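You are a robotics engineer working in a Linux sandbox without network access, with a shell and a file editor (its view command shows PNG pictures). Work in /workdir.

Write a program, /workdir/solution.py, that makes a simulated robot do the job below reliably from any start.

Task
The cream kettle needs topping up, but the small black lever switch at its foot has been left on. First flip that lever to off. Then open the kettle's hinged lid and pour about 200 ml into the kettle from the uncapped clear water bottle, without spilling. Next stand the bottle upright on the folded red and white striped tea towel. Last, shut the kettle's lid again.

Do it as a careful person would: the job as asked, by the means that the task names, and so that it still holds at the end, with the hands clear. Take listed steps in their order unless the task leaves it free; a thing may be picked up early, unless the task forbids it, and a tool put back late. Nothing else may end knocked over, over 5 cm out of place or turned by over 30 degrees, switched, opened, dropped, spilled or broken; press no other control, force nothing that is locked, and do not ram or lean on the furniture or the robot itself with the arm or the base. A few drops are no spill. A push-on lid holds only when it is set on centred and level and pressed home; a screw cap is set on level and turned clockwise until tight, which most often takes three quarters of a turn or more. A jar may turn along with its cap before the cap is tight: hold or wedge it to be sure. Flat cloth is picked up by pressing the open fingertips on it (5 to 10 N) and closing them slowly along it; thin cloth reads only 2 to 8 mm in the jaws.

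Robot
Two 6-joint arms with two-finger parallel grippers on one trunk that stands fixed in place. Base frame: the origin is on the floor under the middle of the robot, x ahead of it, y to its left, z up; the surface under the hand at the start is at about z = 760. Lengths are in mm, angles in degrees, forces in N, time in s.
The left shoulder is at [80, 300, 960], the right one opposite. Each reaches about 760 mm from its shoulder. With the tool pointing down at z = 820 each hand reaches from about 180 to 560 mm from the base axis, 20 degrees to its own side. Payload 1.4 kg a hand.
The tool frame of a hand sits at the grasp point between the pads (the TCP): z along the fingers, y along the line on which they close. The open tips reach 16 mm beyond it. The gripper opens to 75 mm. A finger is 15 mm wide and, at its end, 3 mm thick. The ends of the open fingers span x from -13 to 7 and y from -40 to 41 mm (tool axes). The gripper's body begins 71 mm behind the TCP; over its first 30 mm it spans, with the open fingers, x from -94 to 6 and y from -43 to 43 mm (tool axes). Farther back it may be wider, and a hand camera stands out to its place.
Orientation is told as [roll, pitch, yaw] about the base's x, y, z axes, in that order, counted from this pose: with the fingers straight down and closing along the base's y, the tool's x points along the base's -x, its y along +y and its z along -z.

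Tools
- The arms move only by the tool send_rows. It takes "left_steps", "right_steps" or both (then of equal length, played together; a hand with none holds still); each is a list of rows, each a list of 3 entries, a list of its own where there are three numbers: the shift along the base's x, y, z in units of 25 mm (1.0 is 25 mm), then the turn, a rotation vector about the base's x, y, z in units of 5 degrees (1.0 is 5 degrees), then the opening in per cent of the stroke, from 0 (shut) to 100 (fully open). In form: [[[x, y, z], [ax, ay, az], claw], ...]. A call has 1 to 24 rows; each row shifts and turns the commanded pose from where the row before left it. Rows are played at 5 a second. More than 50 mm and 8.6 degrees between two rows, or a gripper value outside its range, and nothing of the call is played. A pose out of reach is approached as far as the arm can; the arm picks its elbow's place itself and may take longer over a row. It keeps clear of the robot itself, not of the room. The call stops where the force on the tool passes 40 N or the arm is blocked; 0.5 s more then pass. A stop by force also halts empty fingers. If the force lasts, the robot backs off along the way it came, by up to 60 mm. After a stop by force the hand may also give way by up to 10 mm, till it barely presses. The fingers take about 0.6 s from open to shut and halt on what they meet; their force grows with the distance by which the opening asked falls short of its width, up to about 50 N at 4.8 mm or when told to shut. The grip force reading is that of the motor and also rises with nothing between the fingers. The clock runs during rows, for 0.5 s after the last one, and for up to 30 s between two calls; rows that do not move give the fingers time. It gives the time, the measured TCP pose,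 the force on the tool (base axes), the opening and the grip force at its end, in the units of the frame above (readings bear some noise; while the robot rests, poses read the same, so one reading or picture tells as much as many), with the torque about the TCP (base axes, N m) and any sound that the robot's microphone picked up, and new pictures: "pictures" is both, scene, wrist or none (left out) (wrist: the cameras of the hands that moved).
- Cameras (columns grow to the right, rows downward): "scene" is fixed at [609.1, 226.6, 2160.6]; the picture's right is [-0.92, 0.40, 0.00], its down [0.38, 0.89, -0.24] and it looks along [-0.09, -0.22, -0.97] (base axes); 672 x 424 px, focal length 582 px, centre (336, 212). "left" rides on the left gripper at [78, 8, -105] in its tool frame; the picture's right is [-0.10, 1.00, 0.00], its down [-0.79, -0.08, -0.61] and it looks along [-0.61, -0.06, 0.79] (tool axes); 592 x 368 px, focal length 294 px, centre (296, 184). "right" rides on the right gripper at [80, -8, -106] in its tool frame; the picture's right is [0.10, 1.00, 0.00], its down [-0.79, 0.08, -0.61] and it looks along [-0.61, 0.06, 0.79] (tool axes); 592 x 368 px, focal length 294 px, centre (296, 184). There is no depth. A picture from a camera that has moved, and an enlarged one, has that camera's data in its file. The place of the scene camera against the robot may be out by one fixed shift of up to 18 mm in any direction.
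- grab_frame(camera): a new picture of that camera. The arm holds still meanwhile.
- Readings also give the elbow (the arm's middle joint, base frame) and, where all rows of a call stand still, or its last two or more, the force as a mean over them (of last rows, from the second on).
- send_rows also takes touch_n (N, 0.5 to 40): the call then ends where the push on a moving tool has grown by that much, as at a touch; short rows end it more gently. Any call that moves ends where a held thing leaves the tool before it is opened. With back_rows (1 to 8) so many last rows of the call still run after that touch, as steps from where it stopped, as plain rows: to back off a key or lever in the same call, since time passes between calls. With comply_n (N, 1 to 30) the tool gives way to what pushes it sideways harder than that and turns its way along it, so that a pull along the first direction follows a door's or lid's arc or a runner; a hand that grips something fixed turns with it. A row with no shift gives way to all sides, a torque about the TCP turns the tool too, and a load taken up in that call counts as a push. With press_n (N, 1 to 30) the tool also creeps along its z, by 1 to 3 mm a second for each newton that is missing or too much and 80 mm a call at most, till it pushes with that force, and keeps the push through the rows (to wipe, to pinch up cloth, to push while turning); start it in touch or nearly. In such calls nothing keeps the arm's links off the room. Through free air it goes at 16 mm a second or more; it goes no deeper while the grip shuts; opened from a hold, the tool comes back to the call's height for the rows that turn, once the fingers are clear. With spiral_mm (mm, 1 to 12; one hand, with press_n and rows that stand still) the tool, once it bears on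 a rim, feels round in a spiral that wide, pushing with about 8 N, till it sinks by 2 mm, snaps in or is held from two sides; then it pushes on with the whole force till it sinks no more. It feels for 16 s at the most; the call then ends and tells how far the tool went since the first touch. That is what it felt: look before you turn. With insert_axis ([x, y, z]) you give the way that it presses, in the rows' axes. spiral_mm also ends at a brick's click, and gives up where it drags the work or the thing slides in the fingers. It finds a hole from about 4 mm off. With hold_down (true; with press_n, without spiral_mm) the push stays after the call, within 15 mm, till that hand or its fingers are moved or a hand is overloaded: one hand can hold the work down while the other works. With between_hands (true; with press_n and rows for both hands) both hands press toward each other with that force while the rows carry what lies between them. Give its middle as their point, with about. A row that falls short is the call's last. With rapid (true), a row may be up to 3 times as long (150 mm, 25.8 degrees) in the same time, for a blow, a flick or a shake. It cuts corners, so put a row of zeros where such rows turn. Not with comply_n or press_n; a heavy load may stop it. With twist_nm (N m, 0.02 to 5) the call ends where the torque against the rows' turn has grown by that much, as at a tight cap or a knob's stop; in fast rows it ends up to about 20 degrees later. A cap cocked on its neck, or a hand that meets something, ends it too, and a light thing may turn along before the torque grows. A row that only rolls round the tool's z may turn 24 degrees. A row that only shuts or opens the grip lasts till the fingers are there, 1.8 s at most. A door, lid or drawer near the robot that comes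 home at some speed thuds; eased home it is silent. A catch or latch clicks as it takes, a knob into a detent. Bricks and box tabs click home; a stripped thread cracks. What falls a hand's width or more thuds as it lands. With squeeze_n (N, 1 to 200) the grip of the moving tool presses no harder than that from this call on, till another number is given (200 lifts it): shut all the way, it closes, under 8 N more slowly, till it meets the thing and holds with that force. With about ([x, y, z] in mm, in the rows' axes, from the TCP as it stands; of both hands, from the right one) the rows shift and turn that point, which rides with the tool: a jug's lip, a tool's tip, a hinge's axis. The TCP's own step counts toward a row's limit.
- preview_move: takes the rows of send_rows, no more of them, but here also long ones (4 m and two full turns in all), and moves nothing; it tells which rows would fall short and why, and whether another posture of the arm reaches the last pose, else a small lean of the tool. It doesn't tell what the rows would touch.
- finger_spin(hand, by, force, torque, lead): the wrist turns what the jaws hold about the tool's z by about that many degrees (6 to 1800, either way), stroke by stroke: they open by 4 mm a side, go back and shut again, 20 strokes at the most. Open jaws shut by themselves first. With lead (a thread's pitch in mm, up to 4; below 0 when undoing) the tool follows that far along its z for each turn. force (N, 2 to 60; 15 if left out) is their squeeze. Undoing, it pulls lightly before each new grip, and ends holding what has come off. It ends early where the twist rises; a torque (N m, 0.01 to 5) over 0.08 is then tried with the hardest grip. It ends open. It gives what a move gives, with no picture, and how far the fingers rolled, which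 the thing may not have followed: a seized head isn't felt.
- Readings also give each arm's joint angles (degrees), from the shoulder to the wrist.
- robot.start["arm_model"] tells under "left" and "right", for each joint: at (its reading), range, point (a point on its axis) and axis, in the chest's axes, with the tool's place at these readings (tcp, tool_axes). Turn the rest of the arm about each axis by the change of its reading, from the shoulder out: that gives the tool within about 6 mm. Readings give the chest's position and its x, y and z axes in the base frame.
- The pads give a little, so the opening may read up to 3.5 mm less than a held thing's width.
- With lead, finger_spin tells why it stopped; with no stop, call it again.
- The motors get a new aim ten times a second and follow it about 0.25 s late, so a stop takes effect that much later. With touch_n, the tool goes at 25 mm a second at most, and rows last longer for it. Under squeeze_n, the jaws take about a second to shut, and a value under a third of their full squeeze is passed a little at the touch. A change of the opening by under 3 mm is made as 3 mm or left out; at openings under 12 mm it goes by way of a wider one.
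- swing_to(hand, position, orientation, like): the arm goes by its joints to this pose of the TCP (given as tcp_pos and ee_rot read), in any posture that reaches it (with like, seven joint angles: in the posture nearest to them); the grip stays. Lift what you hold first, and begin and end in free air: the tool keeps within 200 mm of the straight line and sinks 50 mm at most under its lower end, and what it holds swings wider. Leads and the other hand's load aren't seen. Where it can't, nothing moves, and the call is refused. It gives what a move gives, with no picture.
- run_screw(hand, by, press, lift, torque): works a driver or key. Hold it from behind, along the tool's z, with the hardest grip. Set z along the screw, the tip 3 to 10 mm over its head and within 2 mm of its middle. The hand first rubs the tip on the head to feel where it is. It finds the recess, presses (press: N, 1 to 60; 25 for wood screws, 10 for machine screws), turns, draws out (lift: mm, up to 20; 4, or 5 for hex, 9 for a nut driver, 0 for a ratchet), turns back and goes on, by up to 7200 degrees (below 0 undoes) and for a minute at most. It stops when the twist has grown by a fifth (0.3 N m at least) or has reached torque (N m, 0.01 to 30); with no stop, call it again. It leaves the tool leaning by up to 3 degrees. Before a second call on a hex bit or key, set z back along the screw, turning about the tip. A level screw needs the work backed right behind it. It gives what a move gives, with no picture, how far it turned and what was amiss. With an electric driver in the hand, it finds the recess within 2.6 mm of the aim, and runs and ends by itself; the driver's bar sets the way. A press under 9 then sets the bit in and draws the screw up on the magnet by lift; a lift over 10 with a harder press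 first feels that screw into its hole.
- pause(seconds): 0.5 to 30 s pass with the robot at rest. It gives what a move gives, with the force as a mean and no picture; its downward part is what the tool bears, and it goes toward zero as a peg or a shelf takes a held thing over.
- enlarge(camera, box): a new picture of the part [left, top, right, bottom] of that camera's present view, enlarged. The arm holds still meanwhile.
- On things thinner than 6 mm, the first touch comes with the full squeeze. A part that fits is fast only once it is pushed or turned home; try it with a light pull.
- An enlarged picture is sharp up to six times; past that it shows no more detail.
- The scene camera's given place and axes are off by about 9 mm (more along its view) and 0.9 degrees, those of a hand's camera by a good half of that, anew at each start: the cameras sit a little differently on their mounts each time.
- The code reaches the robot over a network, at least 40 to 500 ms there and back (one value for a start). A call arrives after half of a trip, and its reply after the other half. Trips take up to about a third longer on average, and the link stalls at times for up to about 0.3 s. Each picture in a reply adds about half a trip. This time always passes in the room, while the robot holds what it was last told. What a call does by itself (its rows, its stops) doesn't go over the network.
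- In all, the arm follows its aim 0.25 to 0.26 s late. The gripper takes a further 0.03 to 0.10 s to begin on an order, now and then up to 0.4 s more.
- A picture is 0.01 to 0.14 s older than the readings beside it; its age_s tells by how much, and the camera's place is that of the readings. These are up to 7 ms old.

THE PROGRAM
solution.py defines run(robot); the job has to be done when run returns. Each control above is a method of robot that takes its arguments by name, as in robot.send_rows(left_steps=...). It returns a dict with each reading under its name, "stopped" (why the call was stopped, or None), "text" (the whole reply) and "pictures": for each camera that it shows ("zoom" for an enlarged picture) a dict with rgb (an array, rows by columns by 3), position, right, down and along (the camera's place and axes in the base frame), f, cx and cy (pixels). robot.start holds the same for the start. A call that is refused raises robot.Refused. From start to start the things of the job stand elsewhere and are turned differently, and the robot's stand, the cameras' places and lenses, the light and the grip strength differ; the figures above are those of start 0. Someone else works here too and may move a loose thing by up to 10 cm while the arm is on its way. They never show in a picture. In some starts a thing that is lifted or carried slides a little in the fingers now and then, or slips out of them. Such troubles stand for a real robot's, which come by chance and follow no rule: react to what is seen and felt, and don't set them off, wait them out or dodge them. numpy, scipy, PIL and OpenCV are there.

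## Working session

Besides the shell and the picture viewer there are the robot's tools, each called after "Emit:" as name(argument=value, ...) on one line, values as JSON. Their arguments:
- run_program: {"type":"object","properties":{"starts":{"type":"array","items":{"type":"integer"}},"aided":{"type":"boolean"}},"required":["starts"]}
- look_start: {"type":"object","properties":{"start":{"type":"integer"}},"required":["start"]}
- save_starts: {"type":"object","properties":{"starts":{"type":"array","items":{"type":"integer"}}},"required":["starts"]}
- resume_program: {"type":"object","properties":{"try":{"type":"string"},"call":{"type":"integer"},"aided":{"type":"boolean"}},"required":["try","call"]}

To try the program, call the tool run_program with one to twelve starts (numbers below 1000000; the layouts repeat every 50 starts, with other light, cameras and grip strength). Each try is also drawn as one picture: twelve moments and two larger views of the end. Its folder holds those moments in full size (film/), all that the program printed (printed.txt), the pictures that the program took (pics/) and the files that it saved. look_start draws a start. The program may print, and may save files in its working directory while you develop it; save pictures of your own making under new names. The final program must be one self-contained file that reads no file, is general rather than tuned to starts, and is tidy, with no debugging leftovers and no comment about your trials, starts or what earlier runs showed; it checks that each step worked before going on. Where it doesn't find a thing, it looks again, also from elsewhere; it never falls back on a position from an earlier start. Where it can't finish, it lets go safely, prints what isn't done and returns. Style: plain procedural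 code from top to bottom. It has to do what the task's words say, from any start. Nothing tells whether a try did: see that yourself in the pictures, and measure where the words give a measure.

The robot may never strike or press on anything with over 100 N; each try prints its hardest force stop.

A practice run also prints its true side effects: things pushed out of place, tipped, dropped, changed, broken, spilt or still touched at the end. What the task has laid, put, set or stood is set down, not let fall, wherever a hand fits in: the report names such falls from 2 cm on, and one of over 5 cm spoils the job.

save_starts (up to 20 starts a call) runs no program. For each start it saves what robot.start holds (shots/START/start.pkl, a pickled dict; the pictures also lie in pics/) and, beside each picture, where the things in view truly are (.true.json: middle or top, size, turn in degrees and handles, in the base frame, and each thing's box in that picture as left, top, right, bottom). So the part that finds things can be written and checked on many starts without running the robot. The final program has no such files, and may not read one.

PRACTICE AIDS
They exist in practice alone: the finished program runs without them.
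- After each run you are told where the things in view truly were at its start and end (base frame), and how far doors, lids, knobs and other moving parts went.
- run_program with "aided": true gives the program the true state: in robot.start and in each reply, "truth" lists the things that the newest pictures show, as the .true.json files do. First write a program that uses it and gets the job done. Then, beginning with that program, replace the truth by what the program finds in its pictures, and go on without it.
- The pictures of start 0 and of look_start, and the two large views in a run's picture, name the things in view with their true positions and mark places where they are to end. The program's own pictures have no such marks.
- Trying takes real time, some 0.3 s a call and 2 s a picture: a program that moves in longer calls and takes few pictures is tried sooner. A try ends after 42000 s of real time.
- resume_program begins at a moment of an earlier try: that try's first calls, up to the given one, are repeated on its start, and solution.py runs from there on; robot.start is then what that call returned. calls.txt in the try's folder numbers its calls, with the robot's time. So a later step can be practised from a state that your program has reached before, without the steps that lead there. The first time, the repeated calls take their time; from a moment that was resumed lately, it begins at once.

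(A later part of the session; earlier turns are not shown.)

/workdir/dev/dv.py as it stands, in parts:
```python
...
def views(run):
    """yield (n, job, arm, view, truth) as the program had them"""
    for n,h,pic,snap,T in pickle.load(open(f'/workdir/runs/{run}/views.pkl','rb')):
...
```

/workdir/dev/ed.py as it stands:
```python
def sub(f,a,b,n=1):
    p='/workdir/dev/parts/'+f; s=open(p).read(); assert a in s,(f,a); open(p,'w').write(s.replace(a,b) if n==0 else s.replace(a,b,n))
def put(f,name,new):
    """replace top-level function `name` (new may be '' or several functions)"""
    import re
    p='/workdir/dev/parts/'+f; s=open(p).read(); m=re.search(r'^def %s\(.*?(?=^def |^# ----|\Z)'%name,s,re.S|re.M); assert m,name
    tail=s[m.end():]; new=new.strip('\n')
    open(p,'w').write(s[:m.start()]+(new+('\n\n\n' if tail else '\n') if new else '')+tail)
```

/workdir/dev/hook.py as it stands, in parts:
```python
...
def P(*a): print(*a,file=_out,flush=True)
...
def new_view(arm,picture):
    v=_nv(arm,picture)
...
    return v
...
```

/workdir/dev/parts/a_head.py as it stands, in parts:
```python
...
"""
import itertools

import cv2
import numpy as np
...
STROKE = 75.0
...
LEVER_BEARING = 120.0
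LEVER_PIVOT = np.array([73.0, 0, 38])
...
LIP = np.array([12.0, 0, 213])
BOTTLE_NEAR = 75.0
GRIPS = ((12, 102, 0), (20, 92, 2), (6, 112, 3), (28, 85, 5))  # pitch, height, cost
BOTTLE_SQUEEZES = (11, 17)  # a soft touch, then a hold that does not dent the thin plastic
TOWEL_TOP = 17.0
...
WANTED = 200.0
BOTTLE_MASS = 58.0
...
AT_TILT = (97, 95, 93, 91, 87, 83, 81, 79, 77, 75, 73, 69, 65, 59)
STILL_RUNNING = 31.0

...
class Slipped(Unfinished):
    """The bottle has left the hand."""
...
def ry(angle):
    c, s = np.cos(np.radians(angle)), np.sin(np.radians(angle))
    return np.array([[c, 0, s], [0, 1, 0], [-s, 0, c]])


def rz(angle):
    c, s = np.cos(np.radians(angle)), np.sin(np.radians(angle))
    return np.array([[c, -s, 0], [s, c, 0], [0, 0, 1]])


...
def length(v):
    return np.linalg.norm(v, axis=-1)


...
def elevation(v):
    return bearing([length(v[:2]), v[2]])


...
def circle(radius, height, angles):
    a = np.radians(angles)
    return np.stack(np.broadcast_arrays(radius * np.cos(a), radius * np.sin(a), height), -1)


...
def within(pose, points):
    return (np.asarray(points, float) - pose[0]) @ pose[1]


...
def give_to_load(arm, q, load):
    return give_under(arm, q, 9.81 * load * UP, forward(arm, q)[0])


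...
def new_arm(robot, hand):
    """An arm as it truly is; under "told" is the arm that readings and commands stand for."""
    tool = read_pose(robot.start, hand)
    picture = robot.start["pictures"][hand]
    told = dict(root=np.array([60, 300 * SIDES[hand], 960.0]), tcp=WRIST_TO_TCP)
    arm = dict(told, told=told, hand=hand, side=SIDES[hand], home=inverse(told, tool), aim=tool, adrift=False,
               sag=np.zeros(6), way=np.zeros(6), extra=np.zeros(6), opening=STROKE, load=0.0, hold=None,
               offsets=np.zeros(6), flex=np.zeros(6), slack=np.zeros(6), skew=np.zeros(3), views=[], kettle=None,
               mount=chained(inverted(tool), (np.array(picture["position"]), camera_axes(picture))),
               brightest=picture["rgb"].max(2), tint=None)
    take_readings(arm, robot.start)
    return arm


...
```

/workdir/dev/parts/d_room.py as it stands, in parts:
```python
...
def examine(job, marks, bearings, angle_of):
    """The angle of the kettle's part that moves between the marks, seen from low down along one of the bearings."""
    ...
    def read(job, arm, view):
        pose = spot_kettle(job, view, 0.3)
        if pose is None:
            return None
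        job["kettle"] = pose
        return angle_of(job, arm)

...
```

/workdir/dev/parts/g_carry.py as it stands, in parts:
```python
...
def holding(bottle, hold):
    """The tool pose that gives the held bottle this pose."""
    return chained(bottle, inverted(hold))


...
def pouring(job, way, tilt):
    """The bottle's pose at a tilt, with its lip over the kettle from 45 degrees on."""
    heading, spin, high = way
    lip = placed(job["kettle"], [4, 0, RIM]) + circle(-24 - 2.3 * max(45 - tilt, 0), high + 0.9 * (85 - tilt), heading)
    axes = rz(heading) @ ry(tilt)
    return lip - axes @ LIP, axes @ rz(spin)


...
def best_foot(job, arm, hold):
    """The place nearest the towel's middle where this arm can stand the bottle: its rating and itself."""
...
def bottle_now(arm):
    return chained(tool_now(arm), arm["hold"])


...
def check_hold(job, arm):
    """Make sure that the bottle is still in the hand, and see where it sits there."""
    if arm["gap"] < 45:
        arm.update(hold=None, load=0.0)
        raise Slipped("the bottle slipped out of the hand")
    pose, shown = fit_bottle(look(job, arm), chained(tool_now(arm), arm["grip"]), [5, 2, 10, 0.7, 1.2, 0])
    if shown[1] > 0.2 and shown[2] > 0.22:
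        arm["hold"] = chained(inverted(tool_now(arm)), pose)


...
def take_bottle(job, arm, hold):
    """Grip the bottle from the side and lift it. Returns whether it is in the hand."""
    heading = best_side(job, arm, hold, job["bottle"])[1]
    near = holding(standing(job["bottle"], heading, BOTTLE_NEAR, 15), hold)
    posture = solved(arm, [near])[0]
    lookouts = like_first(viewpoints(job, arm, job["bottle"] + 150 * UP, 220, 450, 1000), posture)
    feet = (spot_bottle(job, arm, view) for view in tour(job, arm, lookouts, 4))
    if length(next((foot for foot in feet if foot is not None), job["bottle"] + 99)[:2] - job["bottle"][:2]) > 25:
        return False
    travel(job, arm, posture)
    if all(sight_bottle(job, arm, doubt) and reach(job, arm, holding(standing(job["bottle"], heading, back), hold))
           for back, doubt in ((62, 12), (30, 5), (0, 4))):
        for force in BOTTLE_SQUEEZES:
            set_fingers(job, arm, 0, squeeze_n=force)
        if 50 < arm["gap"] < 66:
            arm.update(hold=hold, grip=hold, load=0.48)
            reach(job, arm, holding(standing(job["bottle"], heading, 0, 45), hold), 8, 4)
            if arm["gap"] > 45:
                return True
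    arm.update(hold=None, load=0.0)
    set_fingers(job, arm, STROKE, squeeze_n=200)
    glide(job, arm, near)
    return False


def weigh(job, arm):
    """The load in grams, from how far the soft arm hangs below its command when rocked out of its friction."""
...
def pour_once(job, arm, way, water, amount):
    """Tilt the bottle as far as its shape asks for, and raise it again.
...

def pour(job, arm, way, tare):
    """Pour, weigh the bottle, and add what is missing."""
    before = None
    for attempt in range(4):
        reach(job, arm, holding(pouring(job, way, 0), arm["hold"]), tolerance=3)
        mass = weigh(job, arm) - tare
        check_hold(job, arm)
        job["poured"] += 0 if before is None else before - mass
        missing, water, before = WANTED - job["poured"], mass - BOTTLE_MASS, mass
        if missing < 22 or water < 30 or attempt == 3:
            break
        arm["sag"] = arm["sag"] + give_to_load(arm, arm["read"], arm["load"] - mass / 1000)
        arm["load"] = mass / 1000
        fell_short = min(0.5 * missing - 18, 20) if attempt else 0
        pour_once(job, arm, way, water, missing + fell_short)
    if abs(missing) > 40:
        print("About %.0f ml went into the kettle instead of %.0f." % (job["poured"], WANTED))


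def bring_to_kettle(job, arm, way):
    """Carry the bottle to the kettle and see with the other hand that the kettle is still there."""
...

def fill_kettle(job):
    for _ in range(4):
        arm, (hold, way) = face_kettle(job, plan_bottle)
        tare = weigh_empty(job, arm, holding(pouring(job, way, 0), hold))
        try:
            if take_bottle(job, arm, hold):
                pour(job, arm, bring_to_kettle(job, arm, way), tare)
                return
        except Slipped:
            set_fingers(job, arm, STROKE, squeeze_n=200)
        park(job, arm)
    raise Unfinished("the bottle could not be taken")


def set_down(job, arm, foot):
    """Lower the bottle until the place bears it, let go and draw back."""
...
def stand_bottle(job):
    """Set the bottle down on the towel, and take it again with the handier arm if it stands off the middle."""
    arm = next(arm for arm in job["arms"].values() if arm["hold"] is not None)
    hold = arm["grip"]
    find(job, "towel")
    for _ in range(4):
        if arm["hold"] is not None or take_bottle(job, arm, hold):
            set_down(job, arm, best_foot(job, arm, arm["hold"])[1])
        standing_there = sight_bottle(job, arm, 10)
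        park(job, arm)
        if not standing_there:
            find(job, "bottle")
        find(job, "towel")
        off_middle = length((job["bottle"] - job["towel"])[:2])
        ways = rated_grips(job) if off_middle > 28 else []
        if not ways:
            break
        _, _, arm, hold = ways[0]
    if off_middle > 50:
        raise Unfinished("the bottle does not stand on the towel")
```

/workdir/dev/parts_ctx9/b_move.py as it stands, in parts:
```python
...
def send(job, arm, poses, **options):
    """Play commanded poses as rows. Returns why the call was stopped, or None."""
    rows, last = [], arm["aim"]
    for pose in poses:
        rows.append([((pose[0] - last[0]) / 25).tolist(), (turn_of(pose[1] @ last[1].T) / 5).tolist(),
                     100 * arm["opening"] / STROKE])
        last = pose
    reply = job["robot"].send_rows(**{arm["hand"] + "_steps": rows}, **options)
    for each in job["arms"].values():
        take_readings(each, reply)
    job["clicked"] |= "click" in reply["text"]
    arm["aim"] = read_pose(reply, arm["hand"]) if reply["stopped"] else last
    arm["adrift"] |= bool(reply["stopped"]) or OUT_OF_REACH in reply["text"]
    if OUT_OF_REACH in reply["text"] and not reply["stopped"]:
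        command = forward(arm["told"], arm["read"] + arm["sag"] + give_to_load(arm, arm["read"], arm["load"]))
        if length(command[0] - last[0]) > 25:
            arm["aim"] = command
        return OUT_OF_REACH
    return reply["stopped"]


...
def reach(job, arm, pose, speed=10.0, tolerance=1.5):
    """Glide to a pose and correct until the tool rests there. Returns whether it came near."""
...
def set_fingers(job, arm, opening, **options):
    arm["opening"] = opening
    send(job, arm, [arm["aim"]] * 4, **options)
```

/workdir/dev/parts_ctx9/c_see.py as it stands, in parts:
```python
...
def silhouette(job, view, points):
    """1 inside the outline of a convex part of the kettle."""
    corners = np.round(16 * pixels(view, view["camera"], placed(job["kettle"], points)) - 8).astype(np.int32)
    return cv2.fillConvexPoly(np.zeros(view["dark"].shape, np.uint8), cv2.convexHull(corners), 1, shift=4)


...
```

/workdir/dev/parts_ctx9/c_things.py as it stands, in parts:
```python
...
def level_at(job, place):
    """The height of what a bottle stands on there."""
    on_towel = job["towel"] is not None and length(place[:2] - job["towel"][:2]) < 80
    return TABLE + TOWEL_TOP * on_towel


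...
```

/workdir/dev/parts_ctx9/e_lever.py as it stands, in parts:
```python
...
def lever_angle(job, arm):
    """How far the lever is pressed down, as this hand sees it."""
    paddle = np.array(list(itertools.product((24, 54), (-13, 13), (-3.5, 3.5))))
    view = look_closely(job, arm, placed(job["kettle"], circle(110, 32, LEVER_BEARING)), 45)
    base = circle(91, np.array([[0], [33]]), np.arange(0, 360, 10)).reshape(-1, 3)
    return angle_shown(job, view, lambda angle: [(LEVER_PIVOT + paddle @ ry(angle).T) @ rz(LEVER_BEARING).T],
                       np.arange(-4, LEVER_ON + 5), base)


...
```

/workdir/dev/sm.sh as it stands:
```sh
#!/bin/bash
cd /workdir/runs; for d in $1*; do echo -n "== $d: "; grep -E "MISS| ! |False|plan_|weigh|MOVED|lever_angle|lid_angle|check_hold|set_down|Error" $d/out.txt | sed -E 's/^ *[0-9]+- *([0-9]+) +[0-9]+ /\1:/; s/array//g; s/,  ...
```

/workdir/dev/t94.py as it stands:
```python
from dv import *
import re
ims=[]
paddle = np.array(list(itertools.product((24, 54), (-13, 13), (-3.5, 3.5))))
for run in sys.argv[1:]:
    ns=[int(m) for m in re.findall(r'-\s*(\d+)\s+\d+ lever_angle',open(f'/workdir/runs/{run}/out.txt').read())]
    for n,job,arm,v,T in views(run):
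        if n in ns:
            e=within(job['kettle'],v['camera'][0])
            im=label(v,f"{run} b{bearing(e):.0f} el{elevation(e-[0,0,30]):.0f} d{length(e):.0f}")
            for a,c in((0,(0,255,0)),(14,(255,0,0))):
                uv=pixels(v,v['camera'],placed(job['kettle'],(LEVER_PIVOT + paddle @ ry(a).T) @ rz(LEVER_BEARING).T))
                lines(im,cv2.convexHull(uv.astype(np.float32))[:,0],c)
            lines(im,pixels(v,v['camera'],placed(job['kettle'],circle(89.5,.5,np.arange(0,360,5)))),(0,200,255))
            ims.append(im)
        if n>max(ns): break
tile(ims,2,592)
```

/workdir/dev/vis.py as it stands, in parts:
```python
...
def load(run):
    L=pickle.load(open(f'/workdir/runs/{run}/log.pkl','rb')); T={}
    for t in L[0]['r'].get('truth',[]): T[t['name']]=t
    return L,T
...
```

```bash
cd /workdir/dev && export OMP_NUM_THREADS=1 && cp -r parts parts_ctx10 && cat dv.py && ls /workdir/runs | tail -30 && python3 t94.py 043_start53 036_start27 043_start82 035_start5
```

```text
"""dev harness: loads parts, logs robot calls"""
import sys,glob,pickle,time,traceback,os
import numpy as np
np.set_printoptions(precision=1,suppress=True,linewidth=200)
for _f in sorted(glob.glob('/workdir/dev/parts/*.py')): exec(compile(open(_f).read(),_f,'exec'),globals())
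class Tap:
    def __init__(s,robot):
        s._r=robot; s.start=robot.start; s.Refused=robot.Refused; s.log=[('start',{},robot.start)]; s.truth={}; s.n=0; s._note(robot.start)
    def _note(s,r):
        for t in r.get('truth',[]): s.truth[t['name']]=t
    def __getattr__(s,name):
        f=getattr(s._r,name)
        def call(**kw):
            t0=time.time(); r=f(**kw); r['real']=time.time()-t0; s.n+=1; s.log.append((name,kw,r)); s._note(r)
            odd=[l for l in r['text'].split('\n') if not l.startswith(('left_','right_','t:','chest','head')) and 'joints allow' not in l] if name not in('grab_frame','enlarge') else []
            if odd or r.get('stopped'): print('   !',s.n,name,r.get('stopped'),odd)
            return r
        return call
def true_kettle(T):
    k=T['kettle']; a=np.radians(k['yaw']); K=np.array(k['centre'])-31.4*np.array([np.cos(a),np.sin(a),0]); K[2]=760
    return K,rz(k['yaw']+180)
def dump(job,name='job.pkl'):
    j={k:v for k,v in job.items() if k not in('robot','seen','reply')}
    j['arms']={h:{k:v for k,v in a.items() if k!='views'} for h,a in job['arms'].items()}
    j['calls']=job['robot'].n
    pickle.dump(j,open(name,'wb'))
def restore(robot,path):
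    job=pickle.load(open(path,'rb')); job['robot']=robot; job['seen']=[]
    for a in job['arms'].values(): a['views']=[]
    return job
def harness(robot,body,quiet=True):
    if quiet: sys.stdout=open('out.txt','w',buffering=1)
    tap=Tap(robot); t=time.time()
    try: body(tap)
    except Exception: print(traceback.format_exc()); sys.__stdout__.write(traceback.format_exc()[-600:])
    finally:
        print('calls',tap.n,'real',round(time.time()-t),'cpu',round(time.process_time())); pickle.dump(tap.log,open('log.pkl','wb'))
def say(job,arm,tag,pose=None):
    now=tool_now(arm); e='' if pose is None else f"err {now[0]-pose[0]} {turn_of(now[1]@pose[1].T)}"
    print(f"{job['robot'].n:3d} {job['reply']['t']:6.1f} {arm['hand'][0]} {tag:10s}",now[0],e,'F',arm['force'],'T',list(arm['torque'].round(2).tolist()),'gap',arm['gap'],job['reply'][arm['hand']+'_finger_force'])
def tile(ims,cols,w=None,out='/workdir/dev/s.png'):
    ims=[np.clip(i,0,255).astype(np.uint8) for i in ims]
    w=w or ims[0].shape[1]; h=round(ims[0].shape[0]*w/ims[0].shape[1])
    ims=[cv2.resize(i,(w,h),interpolation=cv2.INTER_AREA if i.shape[1]>w else cv2.INTER_CUBIC) for i in ims]
    ims+= [ims[0]*0]*(-len(ims)%cols)
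    cv2.imwrite(out,np.vstack([np.hstack(ims[i:i+cols]) for i in range(0,len(ims),cols)])[...,::-1])
def replay(run,jobfile):
    """yield (n, job, arm, view, reply) for each wrist picture of a logged run"""
    L=pickle.load(open(f'/workdir/runs/{run}/log.pkl','rb')); job=pickle.load(open(jobfile if '/' in jobfile else f'/workdir/runs/{run}/{jobfile}','rb'))
    job['truth']={}
    for a in job['arms'].values(): a.setdefault('slack',np.zeros(6)); a.setdefault('tcp',WRIST_TO_TCP)
    for n,(name,kw,r) in enumerate(L):
        for t in r.get('truth',[]): job['truth'][t['name']]=t
        if 'left_tcp_pos' in r:
            for a in job['arms'].values(): take_readings(a,r)
        if name in('grab_frame','enlarge') and kw['camera'] in SIDES:
            arm=job['arms'][kw['camera']]; yield n,job,arm,new_view(arm,list(r['pictures'].values())[0]),r
def dots(im,uv,col=(0,255,0),r=1.2):
    for u in np.reshape(uv,(-1,2)): cv2.circle(im,tuple(int(x) for x in np.round((np.clip(u,-99,3000)-.5)*16)),int(r*16),col,-1,cv2.LINE_AA,4)
    return im
def lines(im,uv,col=(0,255,0),closed=True):
    cv2.polylines(im,[np.round((np.clip(uv,-999,3000)-.5)*16).astype(np.int32)],closed,col,1,cv2.LINE_AA,4); return im
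def views(run):
    """yield (n, job, arm, view, truth) as the program had them"""
    for n,h,pic,snap,T in pickle.load(open(f'/workdir/runs/{run}/views.pkl','rb')):
        job=pickle.loads(snap if snap[0]==128 else __import__('zlib').decompress(snap)); arm=job['arms'][h]; yield n,job,arm,new_view(arm,pic),T
def label(v,s,w=592):
    im=np.ascontiguousarray(np.clip(v['rgb'] if isinstance(v,dict) else v,0,255).astype(np.uint8)); cv2.putText(im,str(s),(5,20),0,.6,(0,255,0),2); return im
035_start8
036_start25
036_start27
036_start29
036_start30
036_start31
036_start33
036_start34
036_start36
036_start38
036_start39
036_start40
036_start48
037_start33
037_start36
037_start38
037_start49
037_start79
037_start90
038_start40
039_start40
040_start40
041_start40
042_start40
043_start25
043_start34
043_start39
043_start48
043_start53
043_start82
```

View /workdir/dev/s.png

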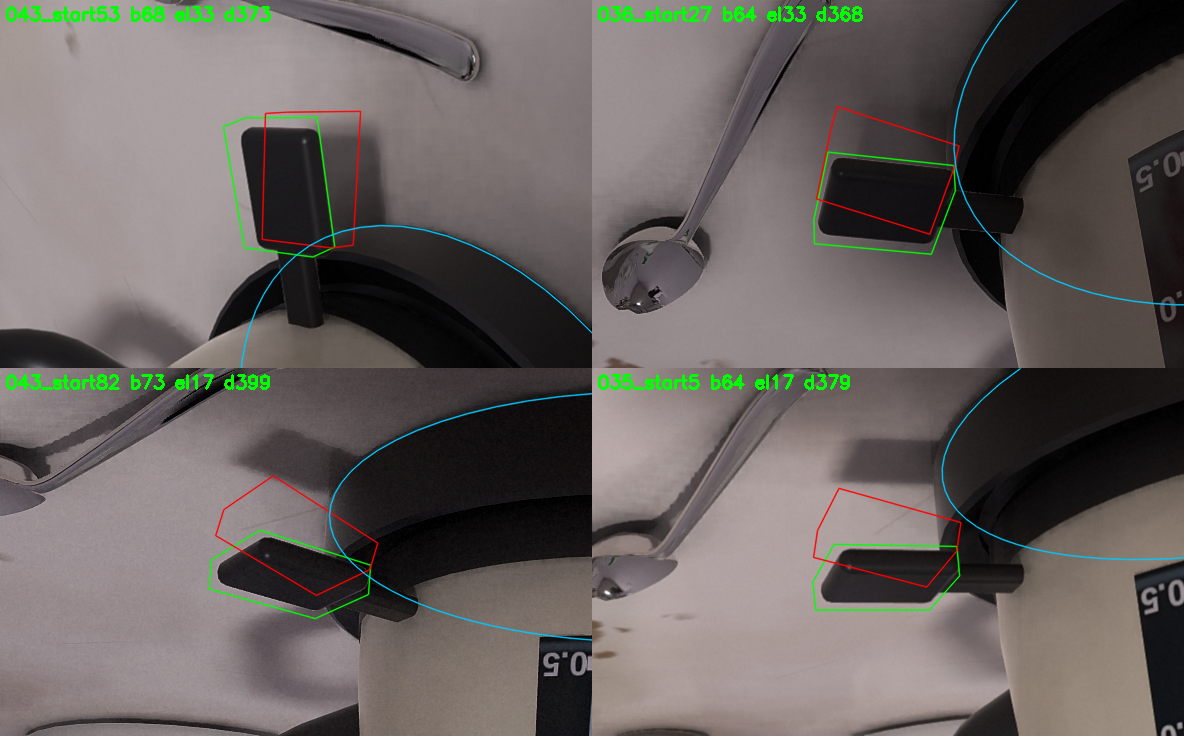

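```bash
cd /workdir/dev && export OMP_NUM_THREADS=1 && cat > t95.py <<'E'
from dv import *
import re
base = circle(91, np.array([[0], [33]]), np.arange(0, 360, 10)).reshape(-1, 3)
angles=np.arange(-4,19)
for d in sorted(glob.glob('/workdir/runs/*/views.pkl')):
    run=d.split('/')[-2]
    if not os.path.exists(f'/workdir/runs/{run}/out.txt'): continue
    ns=[int(m) for m in re.findall(r'-\s*(\d+)\s+\d+ lever_angle',open(f'/workdir/runs/{run}/out.txt').read())]
    if not ns: continue
    try:
      for n,h,pic,snap,T in pickle.load(open(d,'rb')):
        if n in ns:
            job=pickle.loads(snap if snap[0]==128 else __import__('zlib').decompress(snap)); arm=job['arms'][h]; v=new_view(arm,pic)
            out=[]
            for pad in (((24,54),(-13,13),(-3.5,3.5)),((26,53),(-12,12),(-2.5,2.5)),((26,53),(-11.5,11.5),(-2,2))):
                paddle=np.array(list(itertools.product(*pad)))
                S=np.array([silhouette(job,v,(LEVER_PIVOT + paddle @ ry(a).T) @ rz(LEVER_BEARING).T) for a in angles])*(1-silhouette(job,v,base))*v['free']
                out.append((int(angles[(S*(v['dark']-.5)).sum((1,2)).argmax()]),int(angles[(S*np.clip(.42-v['light'],-.2,.2)).sum((1,2)).argmax()])))
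            e=within(job['kettle'],v['camera'][0])
            print(run,n,f"el{elevation(e-[0,0,30]):.0f}",out,'light',round(float(np.median(v['light'][S[4]>0])),2),flush=True)
    except Exception as e: print(run,'err',e)
E
python3 t95.py 2>&1 | tail -60
```

```text
023_start1 132 el30 [(0, 0), (2, 2), (2, 2)] light 0.22
023_start12 163 el19 [(1, 1), (0, 0), (0, 0)] light 0.28
023_start26 132 el26 [(3, 3), (2, 2), (2, 2)] light 0.23
035_start14 121 el28 [(-3, -3), (-1, -1), (0, 0)] light 0.18
035_start18 106 el40 [(5, 5), (2, 2), (2, 2)] light 0.17
035_start23 105 el17 [(-1, -1), (1, 1), (1, 1)] light 0.25
035_start24 113 el16 [(-2, -2), (-1, -1), (-1, -1)] light 0.23
035_start5 121 el17 [(-1, -1), (0, 0), (1, 1)] light 0.23
035_start8 108 el28 [(-1, -1), (1, 1), (1, 1)] light 0.17
036_start27 112 el33 [(4, 4), (1, 2), (1, 1)] light 0.14
036_start29 121 el15 [(-1, -1), (1, 1), (1, 1)] light 0.26
036_start30 114 el19 [(-1, -1), (1, 1), (1, 1)] light 0.26
036_start31 118 el15 [(-1, -1), (0, 0), (0, 0)] light 0.21
036_start40 116 el14 [(-1, -1), (0, 0), (0, 0)] light 0.22
043_start25 127 el17 [(-1, -1), (1, 1), (1, 1)] light 0.27
043_start34 125 el17 [(-1, -1), (0, 0), (0, 0)] light 0.23
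043_start39 124 el14 [(-2, -2), (0, 0), (0, 0)] light 0.23
043_start48 132 el27 [(-1, -1), (1, 1), (1, 1)] light 0.16
043_start53 93 el33 [(6, 6), (4, 4), (3, 3)] light 0.18
043_start82 111 el17 [(-1, -1), (1, 1), (0, 0)] light 0.2
```

```bash
cd /workdir/dev && export OMP_NUM_THREADS=1 && cat t93.py; cat hook.py | head -80; grep -n -E "take_bottle|sight_bottle|check_hold|!" /workdir/runs/043_start25/out.txt | cut -c1-170 | head -30
```

```text
import pickle,sys
run=sys.argv[1]; a,b=map(int,sys.argv[2:4]); h=sys.argv[4]
log=pickle.load(open(f'/workdir/runs/{run}/log.pkl','rb'))
for n in range(a,b+1):
    name,kw,r=log[n]
    if h+'_tcp_pos' in r: print(n,name,len(kw.get(h+'_steps',[])),kw.get('squeeze_n',''),r['t'],r[h+'_tcp_pos'],r[h+'_finger_gap'],r[h+'_finger_force'],r[h+'_ft_force'],(r['stopped'] or '')[:30])


# ================= development hooks
import sys,time,pickle,traceback
np.set_printoptions(precision=1,suppress=True,linewidth=220)
_out=None
def P(*a): print(*a,file=_out,flush=True)
class Tap:
    def __init__(s,robot):
        s._r=robot; s.start=robot.start; s.Refused=robot.Refused; s.log=[('start',{},robot.start)]; s.truth={}; s.n=0; s.t=0; s._note(robot.start)
    def _note(s,r):
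        s.t=r.get('t',s.t)
        for t in r.get('truth',[]):
            o=s.truth.get(t['name']); s.truth[t['name']]=t
            if o and 'centre' in t and length(np.subtract(o['centre'],t['centre']))>8 and t['name'] not in('kettle lid','kettle switch','lid','dial') and 'cord' not in t['name'] and not (t['name']=='water bottle' and _job and any(a['hold'] is not None for a in _job[0]['arms'].values())): P('   MOVED',s.n,t['name'],o['centre'],t['centre'],t.get('tilt'))
    def __getattr__(s,name):
        f=getattr(s._r,name)
        def call(**kw):
            t0=time.time(); r=f(**kw); r['real']=time.time()-t0; s.n+=1; s._note(r)
            s.log.append((name,kw,{a:b for a,b in r.items() if a!='pictures'}))
            odd=[l for l in r['text'].split('\n') if not l.startswith(('left_','right_','t:','chest','head','stops so far')) and 'joints allow' not in l] if name not in('grab_frame','enlarge') else []
            if odd or r.get('stopped'): P('   !',s.n,name,r.get('stopped'),str(odd)[:200])
            return r
        return call
def _tr(job,n,k): return job['robot'].truth.get(n,{}).get(k)
def _kerr(job):
    k=job['robot'].truth.get('kettle')
    if not k or job['kettle'] is None: return ''
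    a=np.radians(k['yaw']); K=np.array(k['centre'])-31.4*np.array([np.cos(a),np.sin(a),0]); K[2]=760
    return f"Kerr {job['kettle'][0]-K} {wrapped(bearing(job['kettle'][1][:,0])-k['yaw']-180):.1f} tilt {k['tilt']}"
def _berr(job,p):
    b=job['robot'].truth.get('water bottle')
    return '' if not b or p is None else f"Berr {placed(p,[0,0,106.5])-b['centre']} tilt {np.degrees(np.arccos(min(1,p[1][2,2]))):.1f}/{b['tilt']}"
def _snap(job):
    j={k:v for k,v in job.items() if k!='robot'}
    j['arms']={h:{k:v for k,v in a.items() if k not in('views','brightest')} for h,a in job['arms'].items()}
    return pickle.dumps(j)
_snaps={}; _views=[]
def _wrap(name,show):
    f=globals()[name]
    def g(job,*a,**k):
        n0=job['robot'].n
        if name in STEPS: _snaps[name]=(n0,_snap(job))
        r=f(job,*a,**k)
        s=show(job,r,*a)
        if s is not None: P(f"{n0:3d}-{job['robot'].n:3d} {job['robot'].t:5.0f} {name}",s)
        return r
    globals()[name]=g
STEPS=('survey','switch_off','open_lid','fill_kettle','stand_bottle','shut_lid')
for _n in STEPS: _wrap(_n,lambda job,r:'=====')
_wrap('study_kettle',lambda job,r,arm,*a:f"{arm['hand']} {len(arm['views'])} {_kerr(job)} off {arm['offsets']}")
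_wrap('sight_kettle',lambda job,r,arm,*a:f"{arm['hand']} {arm['read'].round()} {_kerr(job)}")
_wrap('find',lambda job,r,name:f"{name} {job[name]} true {_tr(job,'water bottle' if name=='bottle' else 'folded tea towel','centre')}")
_wrap('plan_hook',lambda job,r:(r[0]['hand'],r[2]))
_wrap('plan_lid',lambda job,r,*a:(r[0]['hand'],round(bearing(r[2][0]['axes'][:,2])),r[2][0]['offset'],r[2][1]))
_wrap('plan_bottle',lambda job,r:(r[0]['hand'],r[2][0][0],np.array(r[2][1])))
_wrap('lever_angle',lambda job,r,arm:(arm['hand'],r if r is None else float(r),_tr(job,'kettle switch','now'),_kerr(job)))
_wrap('lid_angle',lambda job,r,arm:(arm['hand'],r if r is None else float(r),_tr(job,'kettle lid','now'),_kerr(job)))
_wrap('swing_lid',lambda job,r,arm,g,goal:(r,goal,round(job['lid'],1)))
_wrap('grip_lid',lambda job,r,arm,*a:(bool(r),arm['gap']))
_wrap('lid_held_at',lambda job,r,arm,g:(np.array(r),arm['gap']))
_wrap('set_fingers',lambda job,r,arm,o:(arm['gap'],job['robot'].log[-1][2][arm['hand']+'_finger_force']) if o==0 else None)
_wrap('reach',lambda job,r,arm,pose,*a:None if r else f"MISS {tool_now(arm)[0]-pose[0]}")
_wrap('sight_bottle',lambda job,r,arm,d:f"{r} {_berr(job,(job['bottle'],np.eye(3)))}")
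_wrap('check_hold',lambda job,r,arm:f"{arm['hold'][0]} {np.degrees(arm['hold'][1][:,2])} {_berr(job,bottle_now(arm))} gap {arm['gap']}")
_wrap('weigh',lambda job,r,arm:round(r))
_wrap('tip',lambda job,r,arm,way,a,*x:f"{a[0]:.1f}->{max(a[1:]):.1f}->{a[-1]:.1f} is {np.degrees(np.arccos(bottle_now(arm)[1][2,2])):.1f} lip {within(job['kettle'],placed(bottle_now(arm),rz(-way[1])@LIP))} {r} real {job['robot'].log[-1][2]['real']:.0f}")
_wrap('bring_to_kettle',lambda job,r,*a:f"{np.array(r)} {_kerr(job)}")
_wrap('set_down',lambda job,r,arm,foot:f"{job['bottle']} foot {foot}")
_nv=new_view
def new_view(arm,picture):
    v=_nv(arm,picture)
    if _job: _views.append((_job[0]['robot'].n,arm['hand'],dict(rgb=picture['rgb'],f=picture['f'],cx=picture['cx'],cy=picture['cy']),__import__('zlib').compress(_snap(_job[0]),1),dict(_job[0]['robot'].truth)))
    return v
_job=[]; _nj=new_job
def new_job(robot):
    if RESUME:
        job=pickle.loads(pickle.load(open(f'/workdir/runs/{RESUME[0]}/snaps.pkl','rb'))[RESUME[1]][1]); job['robot']=robot
        for a in job['arms'].values(): a.update(views=[],brightest=0)
        for n in STEPS[:STEPS.index(RESUME[1])]: globals()[n]=lambda job:None
13:   ! 116 send_rows None ['heard: click']
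36:194-195   460 sight_bottle True 
37:197-198   463 sight_bottle True 
38:201-202   468 sight_bottle True 
41:   ! 206 send_rows stopped in row 21 (right hand): the held thing left the tool; the commanded pose is now the measured one ['stopped in row 21 (right hand): the held 
47:238-239   554 sight_bottle True 
48:241-242   557 sight_bottle True 
49:245-246   561 sight_bottle True 
52:252-253   579 check_hold [86.   0.8 26.4] [-53.7   0.4 -19.9]  gap 57.6
55:266-267   608 check_hold [88.9  1.1 29.2] [-53.2   0.3 -21.2]  gap 56.8
61:283-284   652 check_hold [90.8 -2.2 27. ] [-53.5   0.  -20.6]  gap 56.5
64:291-292   675 check_hold [89.9 -1.3 28.3] [-53.2   0.2 -21.2]  gap 56.5
66:300-301   690 sight_bottle True 
77:   ! 332 send_rows None ['heard: click']
```

```bash
cd /workdir/dev && python3 t93.py 043_start25 202 210 right; python3 t93.py 043_start25 246 254 right; grep -l "held thing left" /workdir/runs/*/out.txt; grep -h -o "! [0-9]* send_rows stopped in row [0-9]*.\{0,50\}" /workdir/runs/*/out.txt | grep held | head -20
```

```text
203 send_rows 6  469.9 [447.8, 245.2, 875.2] 74.6 0.0 [-4.5, -4.9, 1.4] 
204 send_rows 4 11 472.6 [448.3, 246.0, 876.2] 58.5 8.2 [-3.6, -5.5, 1.7] 
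205 send_rows 4 17 474.0 [448.0, 246.2, 876.2] 57.6 11.3 [-3.8, -4.9, 2.5] 
206 send_rows 23  479.1 [456.6, 254.7, 962.8] 39.4 0.1 [2.8, 4.1, -1.3] stopped in row 21 (right hand)
207 send_rows 4 200 480.9 [457.1, 254.5, 963.2] 74.6 0.1 [-0.4, -0.6, -0.7] 
208 send_rows 14  484.4 [403.7, 179.6, 878.4] 74.6 0.1 [2.5, 4.4, -2.2] 
209 send_rows 5  486.1 [373.9, 138.4, 938.5] 74.6 0.1 [1.2, 2.3, -3.3] 
210 send_rows 21  490.9 [300.4, -302.8, 1082.6] 74.6 0.1 [1.0, 0.3, -0.8] 
247 send_rows 6  563.3 [446.0, 243.3, 873.6] 74.6 0.0 [-3.5, -5.8, 1.4] 
248 send_rows 4 11 565.7 [447.2, 244.0, 873.5] 58.7 7.7 [-4.0, -2.6, 2.6] 
249 send_rows 4 17 567.1 [447.2, 244.0, 873.5] 57.6 10.9 [-2.3, -3.5, 1.4] 
250 send_rows 23  572.4 [449.8, 243.0, 915.8] 57.6 11.2 [0.1, -1.5, -6.2] 
251 send_rows 3  573.6 [448.2, 244.9, 925.8] 57.6 10.9 [2.3, 0.5, -5.1] 
252 send_rows 24  579.2 [518.9, 73.5, 1001.5] 57.6 10.8 [-3.7, -3.8, -7.5] 
254 send_rows 0  583.5 [518.9, 73.6, 1001.8] 57.6 11.5 [-0.4, 0.5, -7.0] 
/workdir/runs/010_start0/out.txt
/workdir/runs/014_start0/out.txt
/workdir/runs/024_start43/out.txt
/workdir/runs/027_start2/out.txt
/workdir/runs/043_start25/out.txt
/workdir/runs/043_start53/out.txt
! 40 send_rows stopped in row 9 (right hand): the held thing left the tool; the c
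! 11 send_rows stopped in row 9 (right hand): the held thing left the tool; the c
! 265 send_rows stopped in row 20 (right hand): the held thing left the tool; the c
! 186 send_rows stopped in row 22 (right hand): the held thing left the tool; the c
! 206 send_rows stopped in row 21 (right hand): the held thing left the tool; the c
! 273 send_rows stopped in row 20 (right hand): the held thing left the tool; the c
```

```bash
cd /workdir/dev && export OMP_NUM_THREADS=1 && python3 - <<'E'
from ed import *
sub('e_lever.py','(24, 54), (-13, 13), (-3.5, 3.5)','(26, 53), (-11.5, 11.5), (-2, 2)')
sub('a_head.py','STILL_RUNNING = 31.0','STILL_RUNNING = 24.0')
sub('a_head.py','import itertools\n','import itertools\nfrom contextlib import suppress\n')
sub('g_carry.py','''        arm.update(hold=None, load=0.0)
        raise Slipped(''','''        foot = bottle_now(arm)[0]
        job["bottle"] = np.r_[foot[:2], level_at(job, foot)]
        arm.update(hold=None, load=0.0)
        set_fingers(job, arm, STROKE, squeeze_n=200)
        raise Slipped(''')
sub('g_carry.py','''    """Grip the bottle from the side and lift it. Returns whether it is in the hand."""''','''    """Grip the bottle from the side and lift it; put it back if it slides. Returns whether it is in the hand."""''')
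sub('g_carry.py','''            if arm["gap"] > 45:
                return True
''','''            if arm["gap"] > 45:
                check_hold(job, arm)
                if length(arm["hold"][0] - hold[0]) > 18:
                    set_down(job, arm, job["bottle"])
                return arm["hold"] is not None
''')
put('g_carry.py','pour','''
def pour(job, arm, way, tare):
    """Pour, weigh the bottle, and add what is missing."""
    for attempt in range(4):
        reach(job, arm, holding(pouring(job, way, 0), arm["hold"]), tolerance=3)
        mass = weigh(job, arm) - tare
        check_hold(job, arm)
        job["poured"] = job.setdefault("full", mass) - mass
        missing, water = WANTED - job["poured"], mass - BOTTLE_MASS
        if missing < 18 or water < 30 or attempt == 3:
            break
        arm["sag"] = arm["sag"] + give_to_load(arm, arm["read"], arm["load"] - mass / 1000)
        arm["load"] = mass / 1000
        fell_short = min(0.5 * missing - 11, 27) if attempt else 0
        pour_once(job, arm, way, water, missing + fell_short)
    if abs(missing) > 40:
        print("About %.0f ml went into the kettle instead of %.0f." % (job["poured"], WANTED))
''')
sub('g_carry.py','''        try:
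            if take_bottle(job, arm, hold):
                pour(job, arm, bring_to_kettle(job, arm, way), tare)
                return
        except Slipped:
            set_fingers(job, arm, STROKE, squeeze_n=200)
''','''        with suppress(Slipped):
            if take_bottle(job, arm, hold):
                return pour(job, arm, bring_to_kettle(job, arm, way), tare)
''')
sub('g_carry.py','''def fill_kettle(job):
    for _ in range(4):''','''def fill_kettle(job):
    for _ in range(6):''')
sub('g_carry.py','''        if arm["hold"] is not None or take_bottle(job, arm, hold):
            set_down(job, arm, best_foot(job, arm, arm["hold"])[1])
''','''        with suppress(Slipped):
            if arm["hold"] is not None or take_bottle(job, arm, hold):
                set_down(job, arm, best_foot(job, arm, arm["hold"])[1])
''')
E
grep -n "STILL_RUNNING" parts/*.py; sed -n 80,140p hook.py; cat build.py; ./sm.sh 043 | cut -c1-500;  ./sm.sh 035 | cut -c1-500; ./sm.sh 036 2>/dev/null| cut -c1-500
```

```text
parts/a_head.py:58:STILL_RUNNING = 24.0
parts/g_carry.py:207:    tilt = np.interp(water - amount - STILL_RUNNING, HELD_BACK, AT_TILT)
        for n in STEPS[:STEPS.index(RESUME[1])]: globals()[n]=lambda job:None
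    else: job=_nj(robot)
    for n in SKIP: globals()[n]=lambda job:None
    _job[:]=[job]; return job
_run=run
def run(robot):
    global _out
    _out=open('out.txt','w'); tap=Tap(robot); t=time.time()
    try: _run(tap)
    except Exception: P(traceback.format_exc()); print(traceback.format_exc()[-500:])
    P('calls',tap.n,'real',round(time.time()-t),'cpu',round(time.process_time()))
    pickle.dump([(n,k,{a:b for a,b in r.items() if a!='pictures'}) for n,k,r in tap.log],open('log.pkl','wb'))
    pickle.dump(_snaps,open('snaps.pkl','wb')); pickle.dump(_views,open('views.pkl','wb'))
RESUME=None; SKIP=()
"""build.py final | build.py dev ['extra code']"""
import sys,glob
s=''.join(open(f).read() for f in sorted(glob.glob('/workdir/dev/parts/*.py')))
if sys.argv[1]!='final': s+=open('/workdir/dev/hook.py').read()+'\n'.join(sys.argv[2:])+'\n'
compile(s,'solution.py','exec'); open('/workdir/solution.py','w').write(s); print(len(s.split('\n')),'lines')
== 043_start25: 104:hookr click A-1.0 134:lidr-80 A80.0 172:bottler W16    ! 206 send_rows stopped in row 21 (right hand): the held thing left the tool; the commanded pose is now the measured one ['stopped in row 21 (right hand): the held thing left the tool; the commanded pose is now the measured one'] 206:reach MISS [ 9.6 10.4 36.5] 215:bottler W17 h86,57.6 W461 h88,56.8 W269 h90,56.5 h89,56.5 300:SD A80.0 317:lidr-110 click A0.0 

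== 043_start34: 99:hookr click A-1.0 131:lidr-80 A80.0 176:bottler W13 h84,57.0 W439 h83,57.0 W212 h87,55.5 h87,55.5 261:SD A80.0 278:lidr-80 click A0.0 

== 043_start39: 98:hookr click A-2.0 130:lidr-80 A80.0 174:bottler W14 h84,57.2 W451 h83,57.2 W278 h83,57.2 W254 h84,57.2 h83,57.2 276:SD A76.0 293:lidr-80 click A0.0 

== 043_start48: 111:hookr click A-1.0 138:lidr-80 A80.0 178:bottler W31 h84,57.0 W474 h85,57.0 W266 h87,55.4 h88,55.4 262:SD A80.0 277:lidr-95 click A0.0 

== 043_start53: 74:hookl click A6.0 102:lidl-85 A80.0 146:bottlel W39 h71,57.1 W492 h72,57.1 W330 h72,56.5 W289 h77,56.5 h76,56.5 247:SD    ! 273 send_rows stopped in row 20 (right hand): the held thing left the tool; the commanded pose is now the measured one ['stopped in row 20 (right hand): the held thing left the tool; the commanded pose is now the measured one'] 273:reach MISS [ 3.8 12.9 37.1] 276:sight_bottle False  h92,56.9 324:SD A80.0 341:lidl-85 click A0.0 

== 043_start82: 90:hookr click A-1.0 116:lidr-95 143:lidl-155 156:lidr-80 A80.0 191:bottlel W16 h79,57.4 W479 h79,57.4 W321 h80,57.4 W287 h79,57.4 h80,57.4 294:SD A80.0 312:lidr-100 A0.0 341:lidr-100 click A0.0 

== 035_start14: 63:OOR 101:hookr click A-3.0 127:lidr-80 A80.0 171:bottler W20 h85,56.4 W451 h85,56.4 W255 h86,56.4 h85,56.4 252:SD A80.0 269:lidr-90 click A0.0 

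== 035_start18: 84:hookr click A5.0 111:lidr-80 A80.0 151:bottler W21 h85,57.6 W455 h85,57.6 W262 h84,57.6 h86,57.6 231:SD A80.0 249:lidr-90 click A0.0 

== 035_start23: 80:hookr click A-1.0 111:lidr-80 A80.0 152:bottler W17 h87,56.0 W466 h86,56.0 W283 h85,56.0 h85,56.0 231:SD A80.0 249:lidr-80 click A0.0 

== 035_start24: 88:hookr click A-2.0 119:lidr-80 A80.0 160:bottlel W9 h85,57.7 W445 h84,57.7 W257 h85,57.7 h85,57.7 241:SD A80.0 258:lidr-75 270:grip_lid (False, 0.0) A0.0 285:lidr-75 click A0.0 

== 035_start5: 96:hookr click A-1.0 127:lidr-80 A80.0 171:bottler W24 h86,56.2 W453 h86,56.2 W266 h88,56.2 h90,56.2 254:SD A80.0 271:lidr-80 click A0.0 

== 035_start8: 85:hookr click A-1.0 114:lidr-80 A80.0 158:bottler W22 h85,58.0 W453 h86,58.0 W259 h84,58.0 h84,58.0 234:SD A80.0 252:lidr-75 click 268:OOR A0.0 

== 036_start25: 
== 036_start27: 87:hookr click A4.0 118:lidr-80 A80.0 158:bottler W11 h85,57.7 W454 h85,57.7 W257 h84,56.8 h88,55.9 240:SD A80.0 258:lidr-75 click A0.0 

== 036_start29: 94:hookr click A-1.0 128:lidr-80 A80.0 176:bottler W26 h86,56.7 W471 h86,56.7 W292 h87,56.0 h87,56.0 254:SD A76.0 272:lidr-75 click A0.0 

== 036_start30: 93:hookr click A-1.0 121:lidr-80 A80.0 160:bottler W38 h85,57.0 W476 h85,57.0 W288 h85,57.0 h85,57.0 241:SD A80.0 258:lidr-100 click A0.0 

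== 036_start31: 91:hookr click A-1.0 124:lidr-80 A80.0 161:bottler W18 h83,58.3 W456 h83,58.3 W306 h85,57.4 W256 h88,56.8 h86,56.8 275:SD A80.0 292:lidr-95 click A0.0 

== 036_start33: 89:hookr click A-1.0 138:lidr-80 A80.0 177:bottler W16 h86,58.1 

== 036_start34: 94:hookr click A-1.0 126:lidr-80 A80.0 172:bottler W3 

== 036_start36: 
== 036_start38: 93:hookr 

== 036_start39: 102:hookr click A-2.0 131:lidr-80 A80.0 178:bottler W12 

== 036_start40: 91:hookr click A-1.0 122:lidr-80 A80.0 167:bottler W14 h86,57.7 W458 h85,57.7 W260 h86,57.7 h85,57.7 245:SD A80.0 260:lidr-75 A0.0 296:lidl-80 A0.0 328:lidl-80 A0.0 362:lidl-80 click A0.0 

== 036_start48: 116:hookr click A-2.0 144:lidr-80 A80.0 183:bottler W11 h85,57.0 
```

```bash
cd /workdir/dev && export OMP_NUM_THREADS=1 && python3 - <<'E'
from ed import *
sub('b_move.py','''    job["clicked"] |= "click" in reply["text"]
''','''    job["clicked"] |= "click" in reply["text"]
    arm["lost"] |= "left the tool" in reply["text"] or arm["gap"] < BOTTLE_GAPS[0] - 5
''')
sub('a_head.py','BOTTLE_NEAR = 75.0\n','BOTTLE_NEAR = 75.0\nBOTTLE_GAPS = (50, 66)\n')
sub('a_head.py','brightest=picture["rgb"].max(2), tint=None)','brightest=picture["rgb"].max(2), tint=None, lost=False)')
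sub('g_carry.py','    if arm["gap"] < 45:\n','    if arm["lost"]:\n')
sub('g_carry.py','''        if 50 < arm["gap"] < 66:
            arm.update(hold=hold, grip=hold, load=0.48)''','''        if BOTTLE_GAPS[0] < arm["gap"] < BOTTLE_GAPS[1]:
            arm.update(hold=hold, grip=hold, load=0.48, lost=False)''')
sub('g_carry.py','            if arm["gap"] > 45:\n','            if not arm["lost"]:\n')
E
cat > on.txt <<'E'
_so=switch_off
def switch_off(job):
    P('BEFORE',examine(job, circle(125, np.array([22, 42]), LEVER_BEARING), (LEVER_BEARING - 75, LEVER_BEARING + 75), lever_angle))
    _so(job)
E
python3 build.py dev "$(cat on.txt)"
```

```text
1857 lines
```

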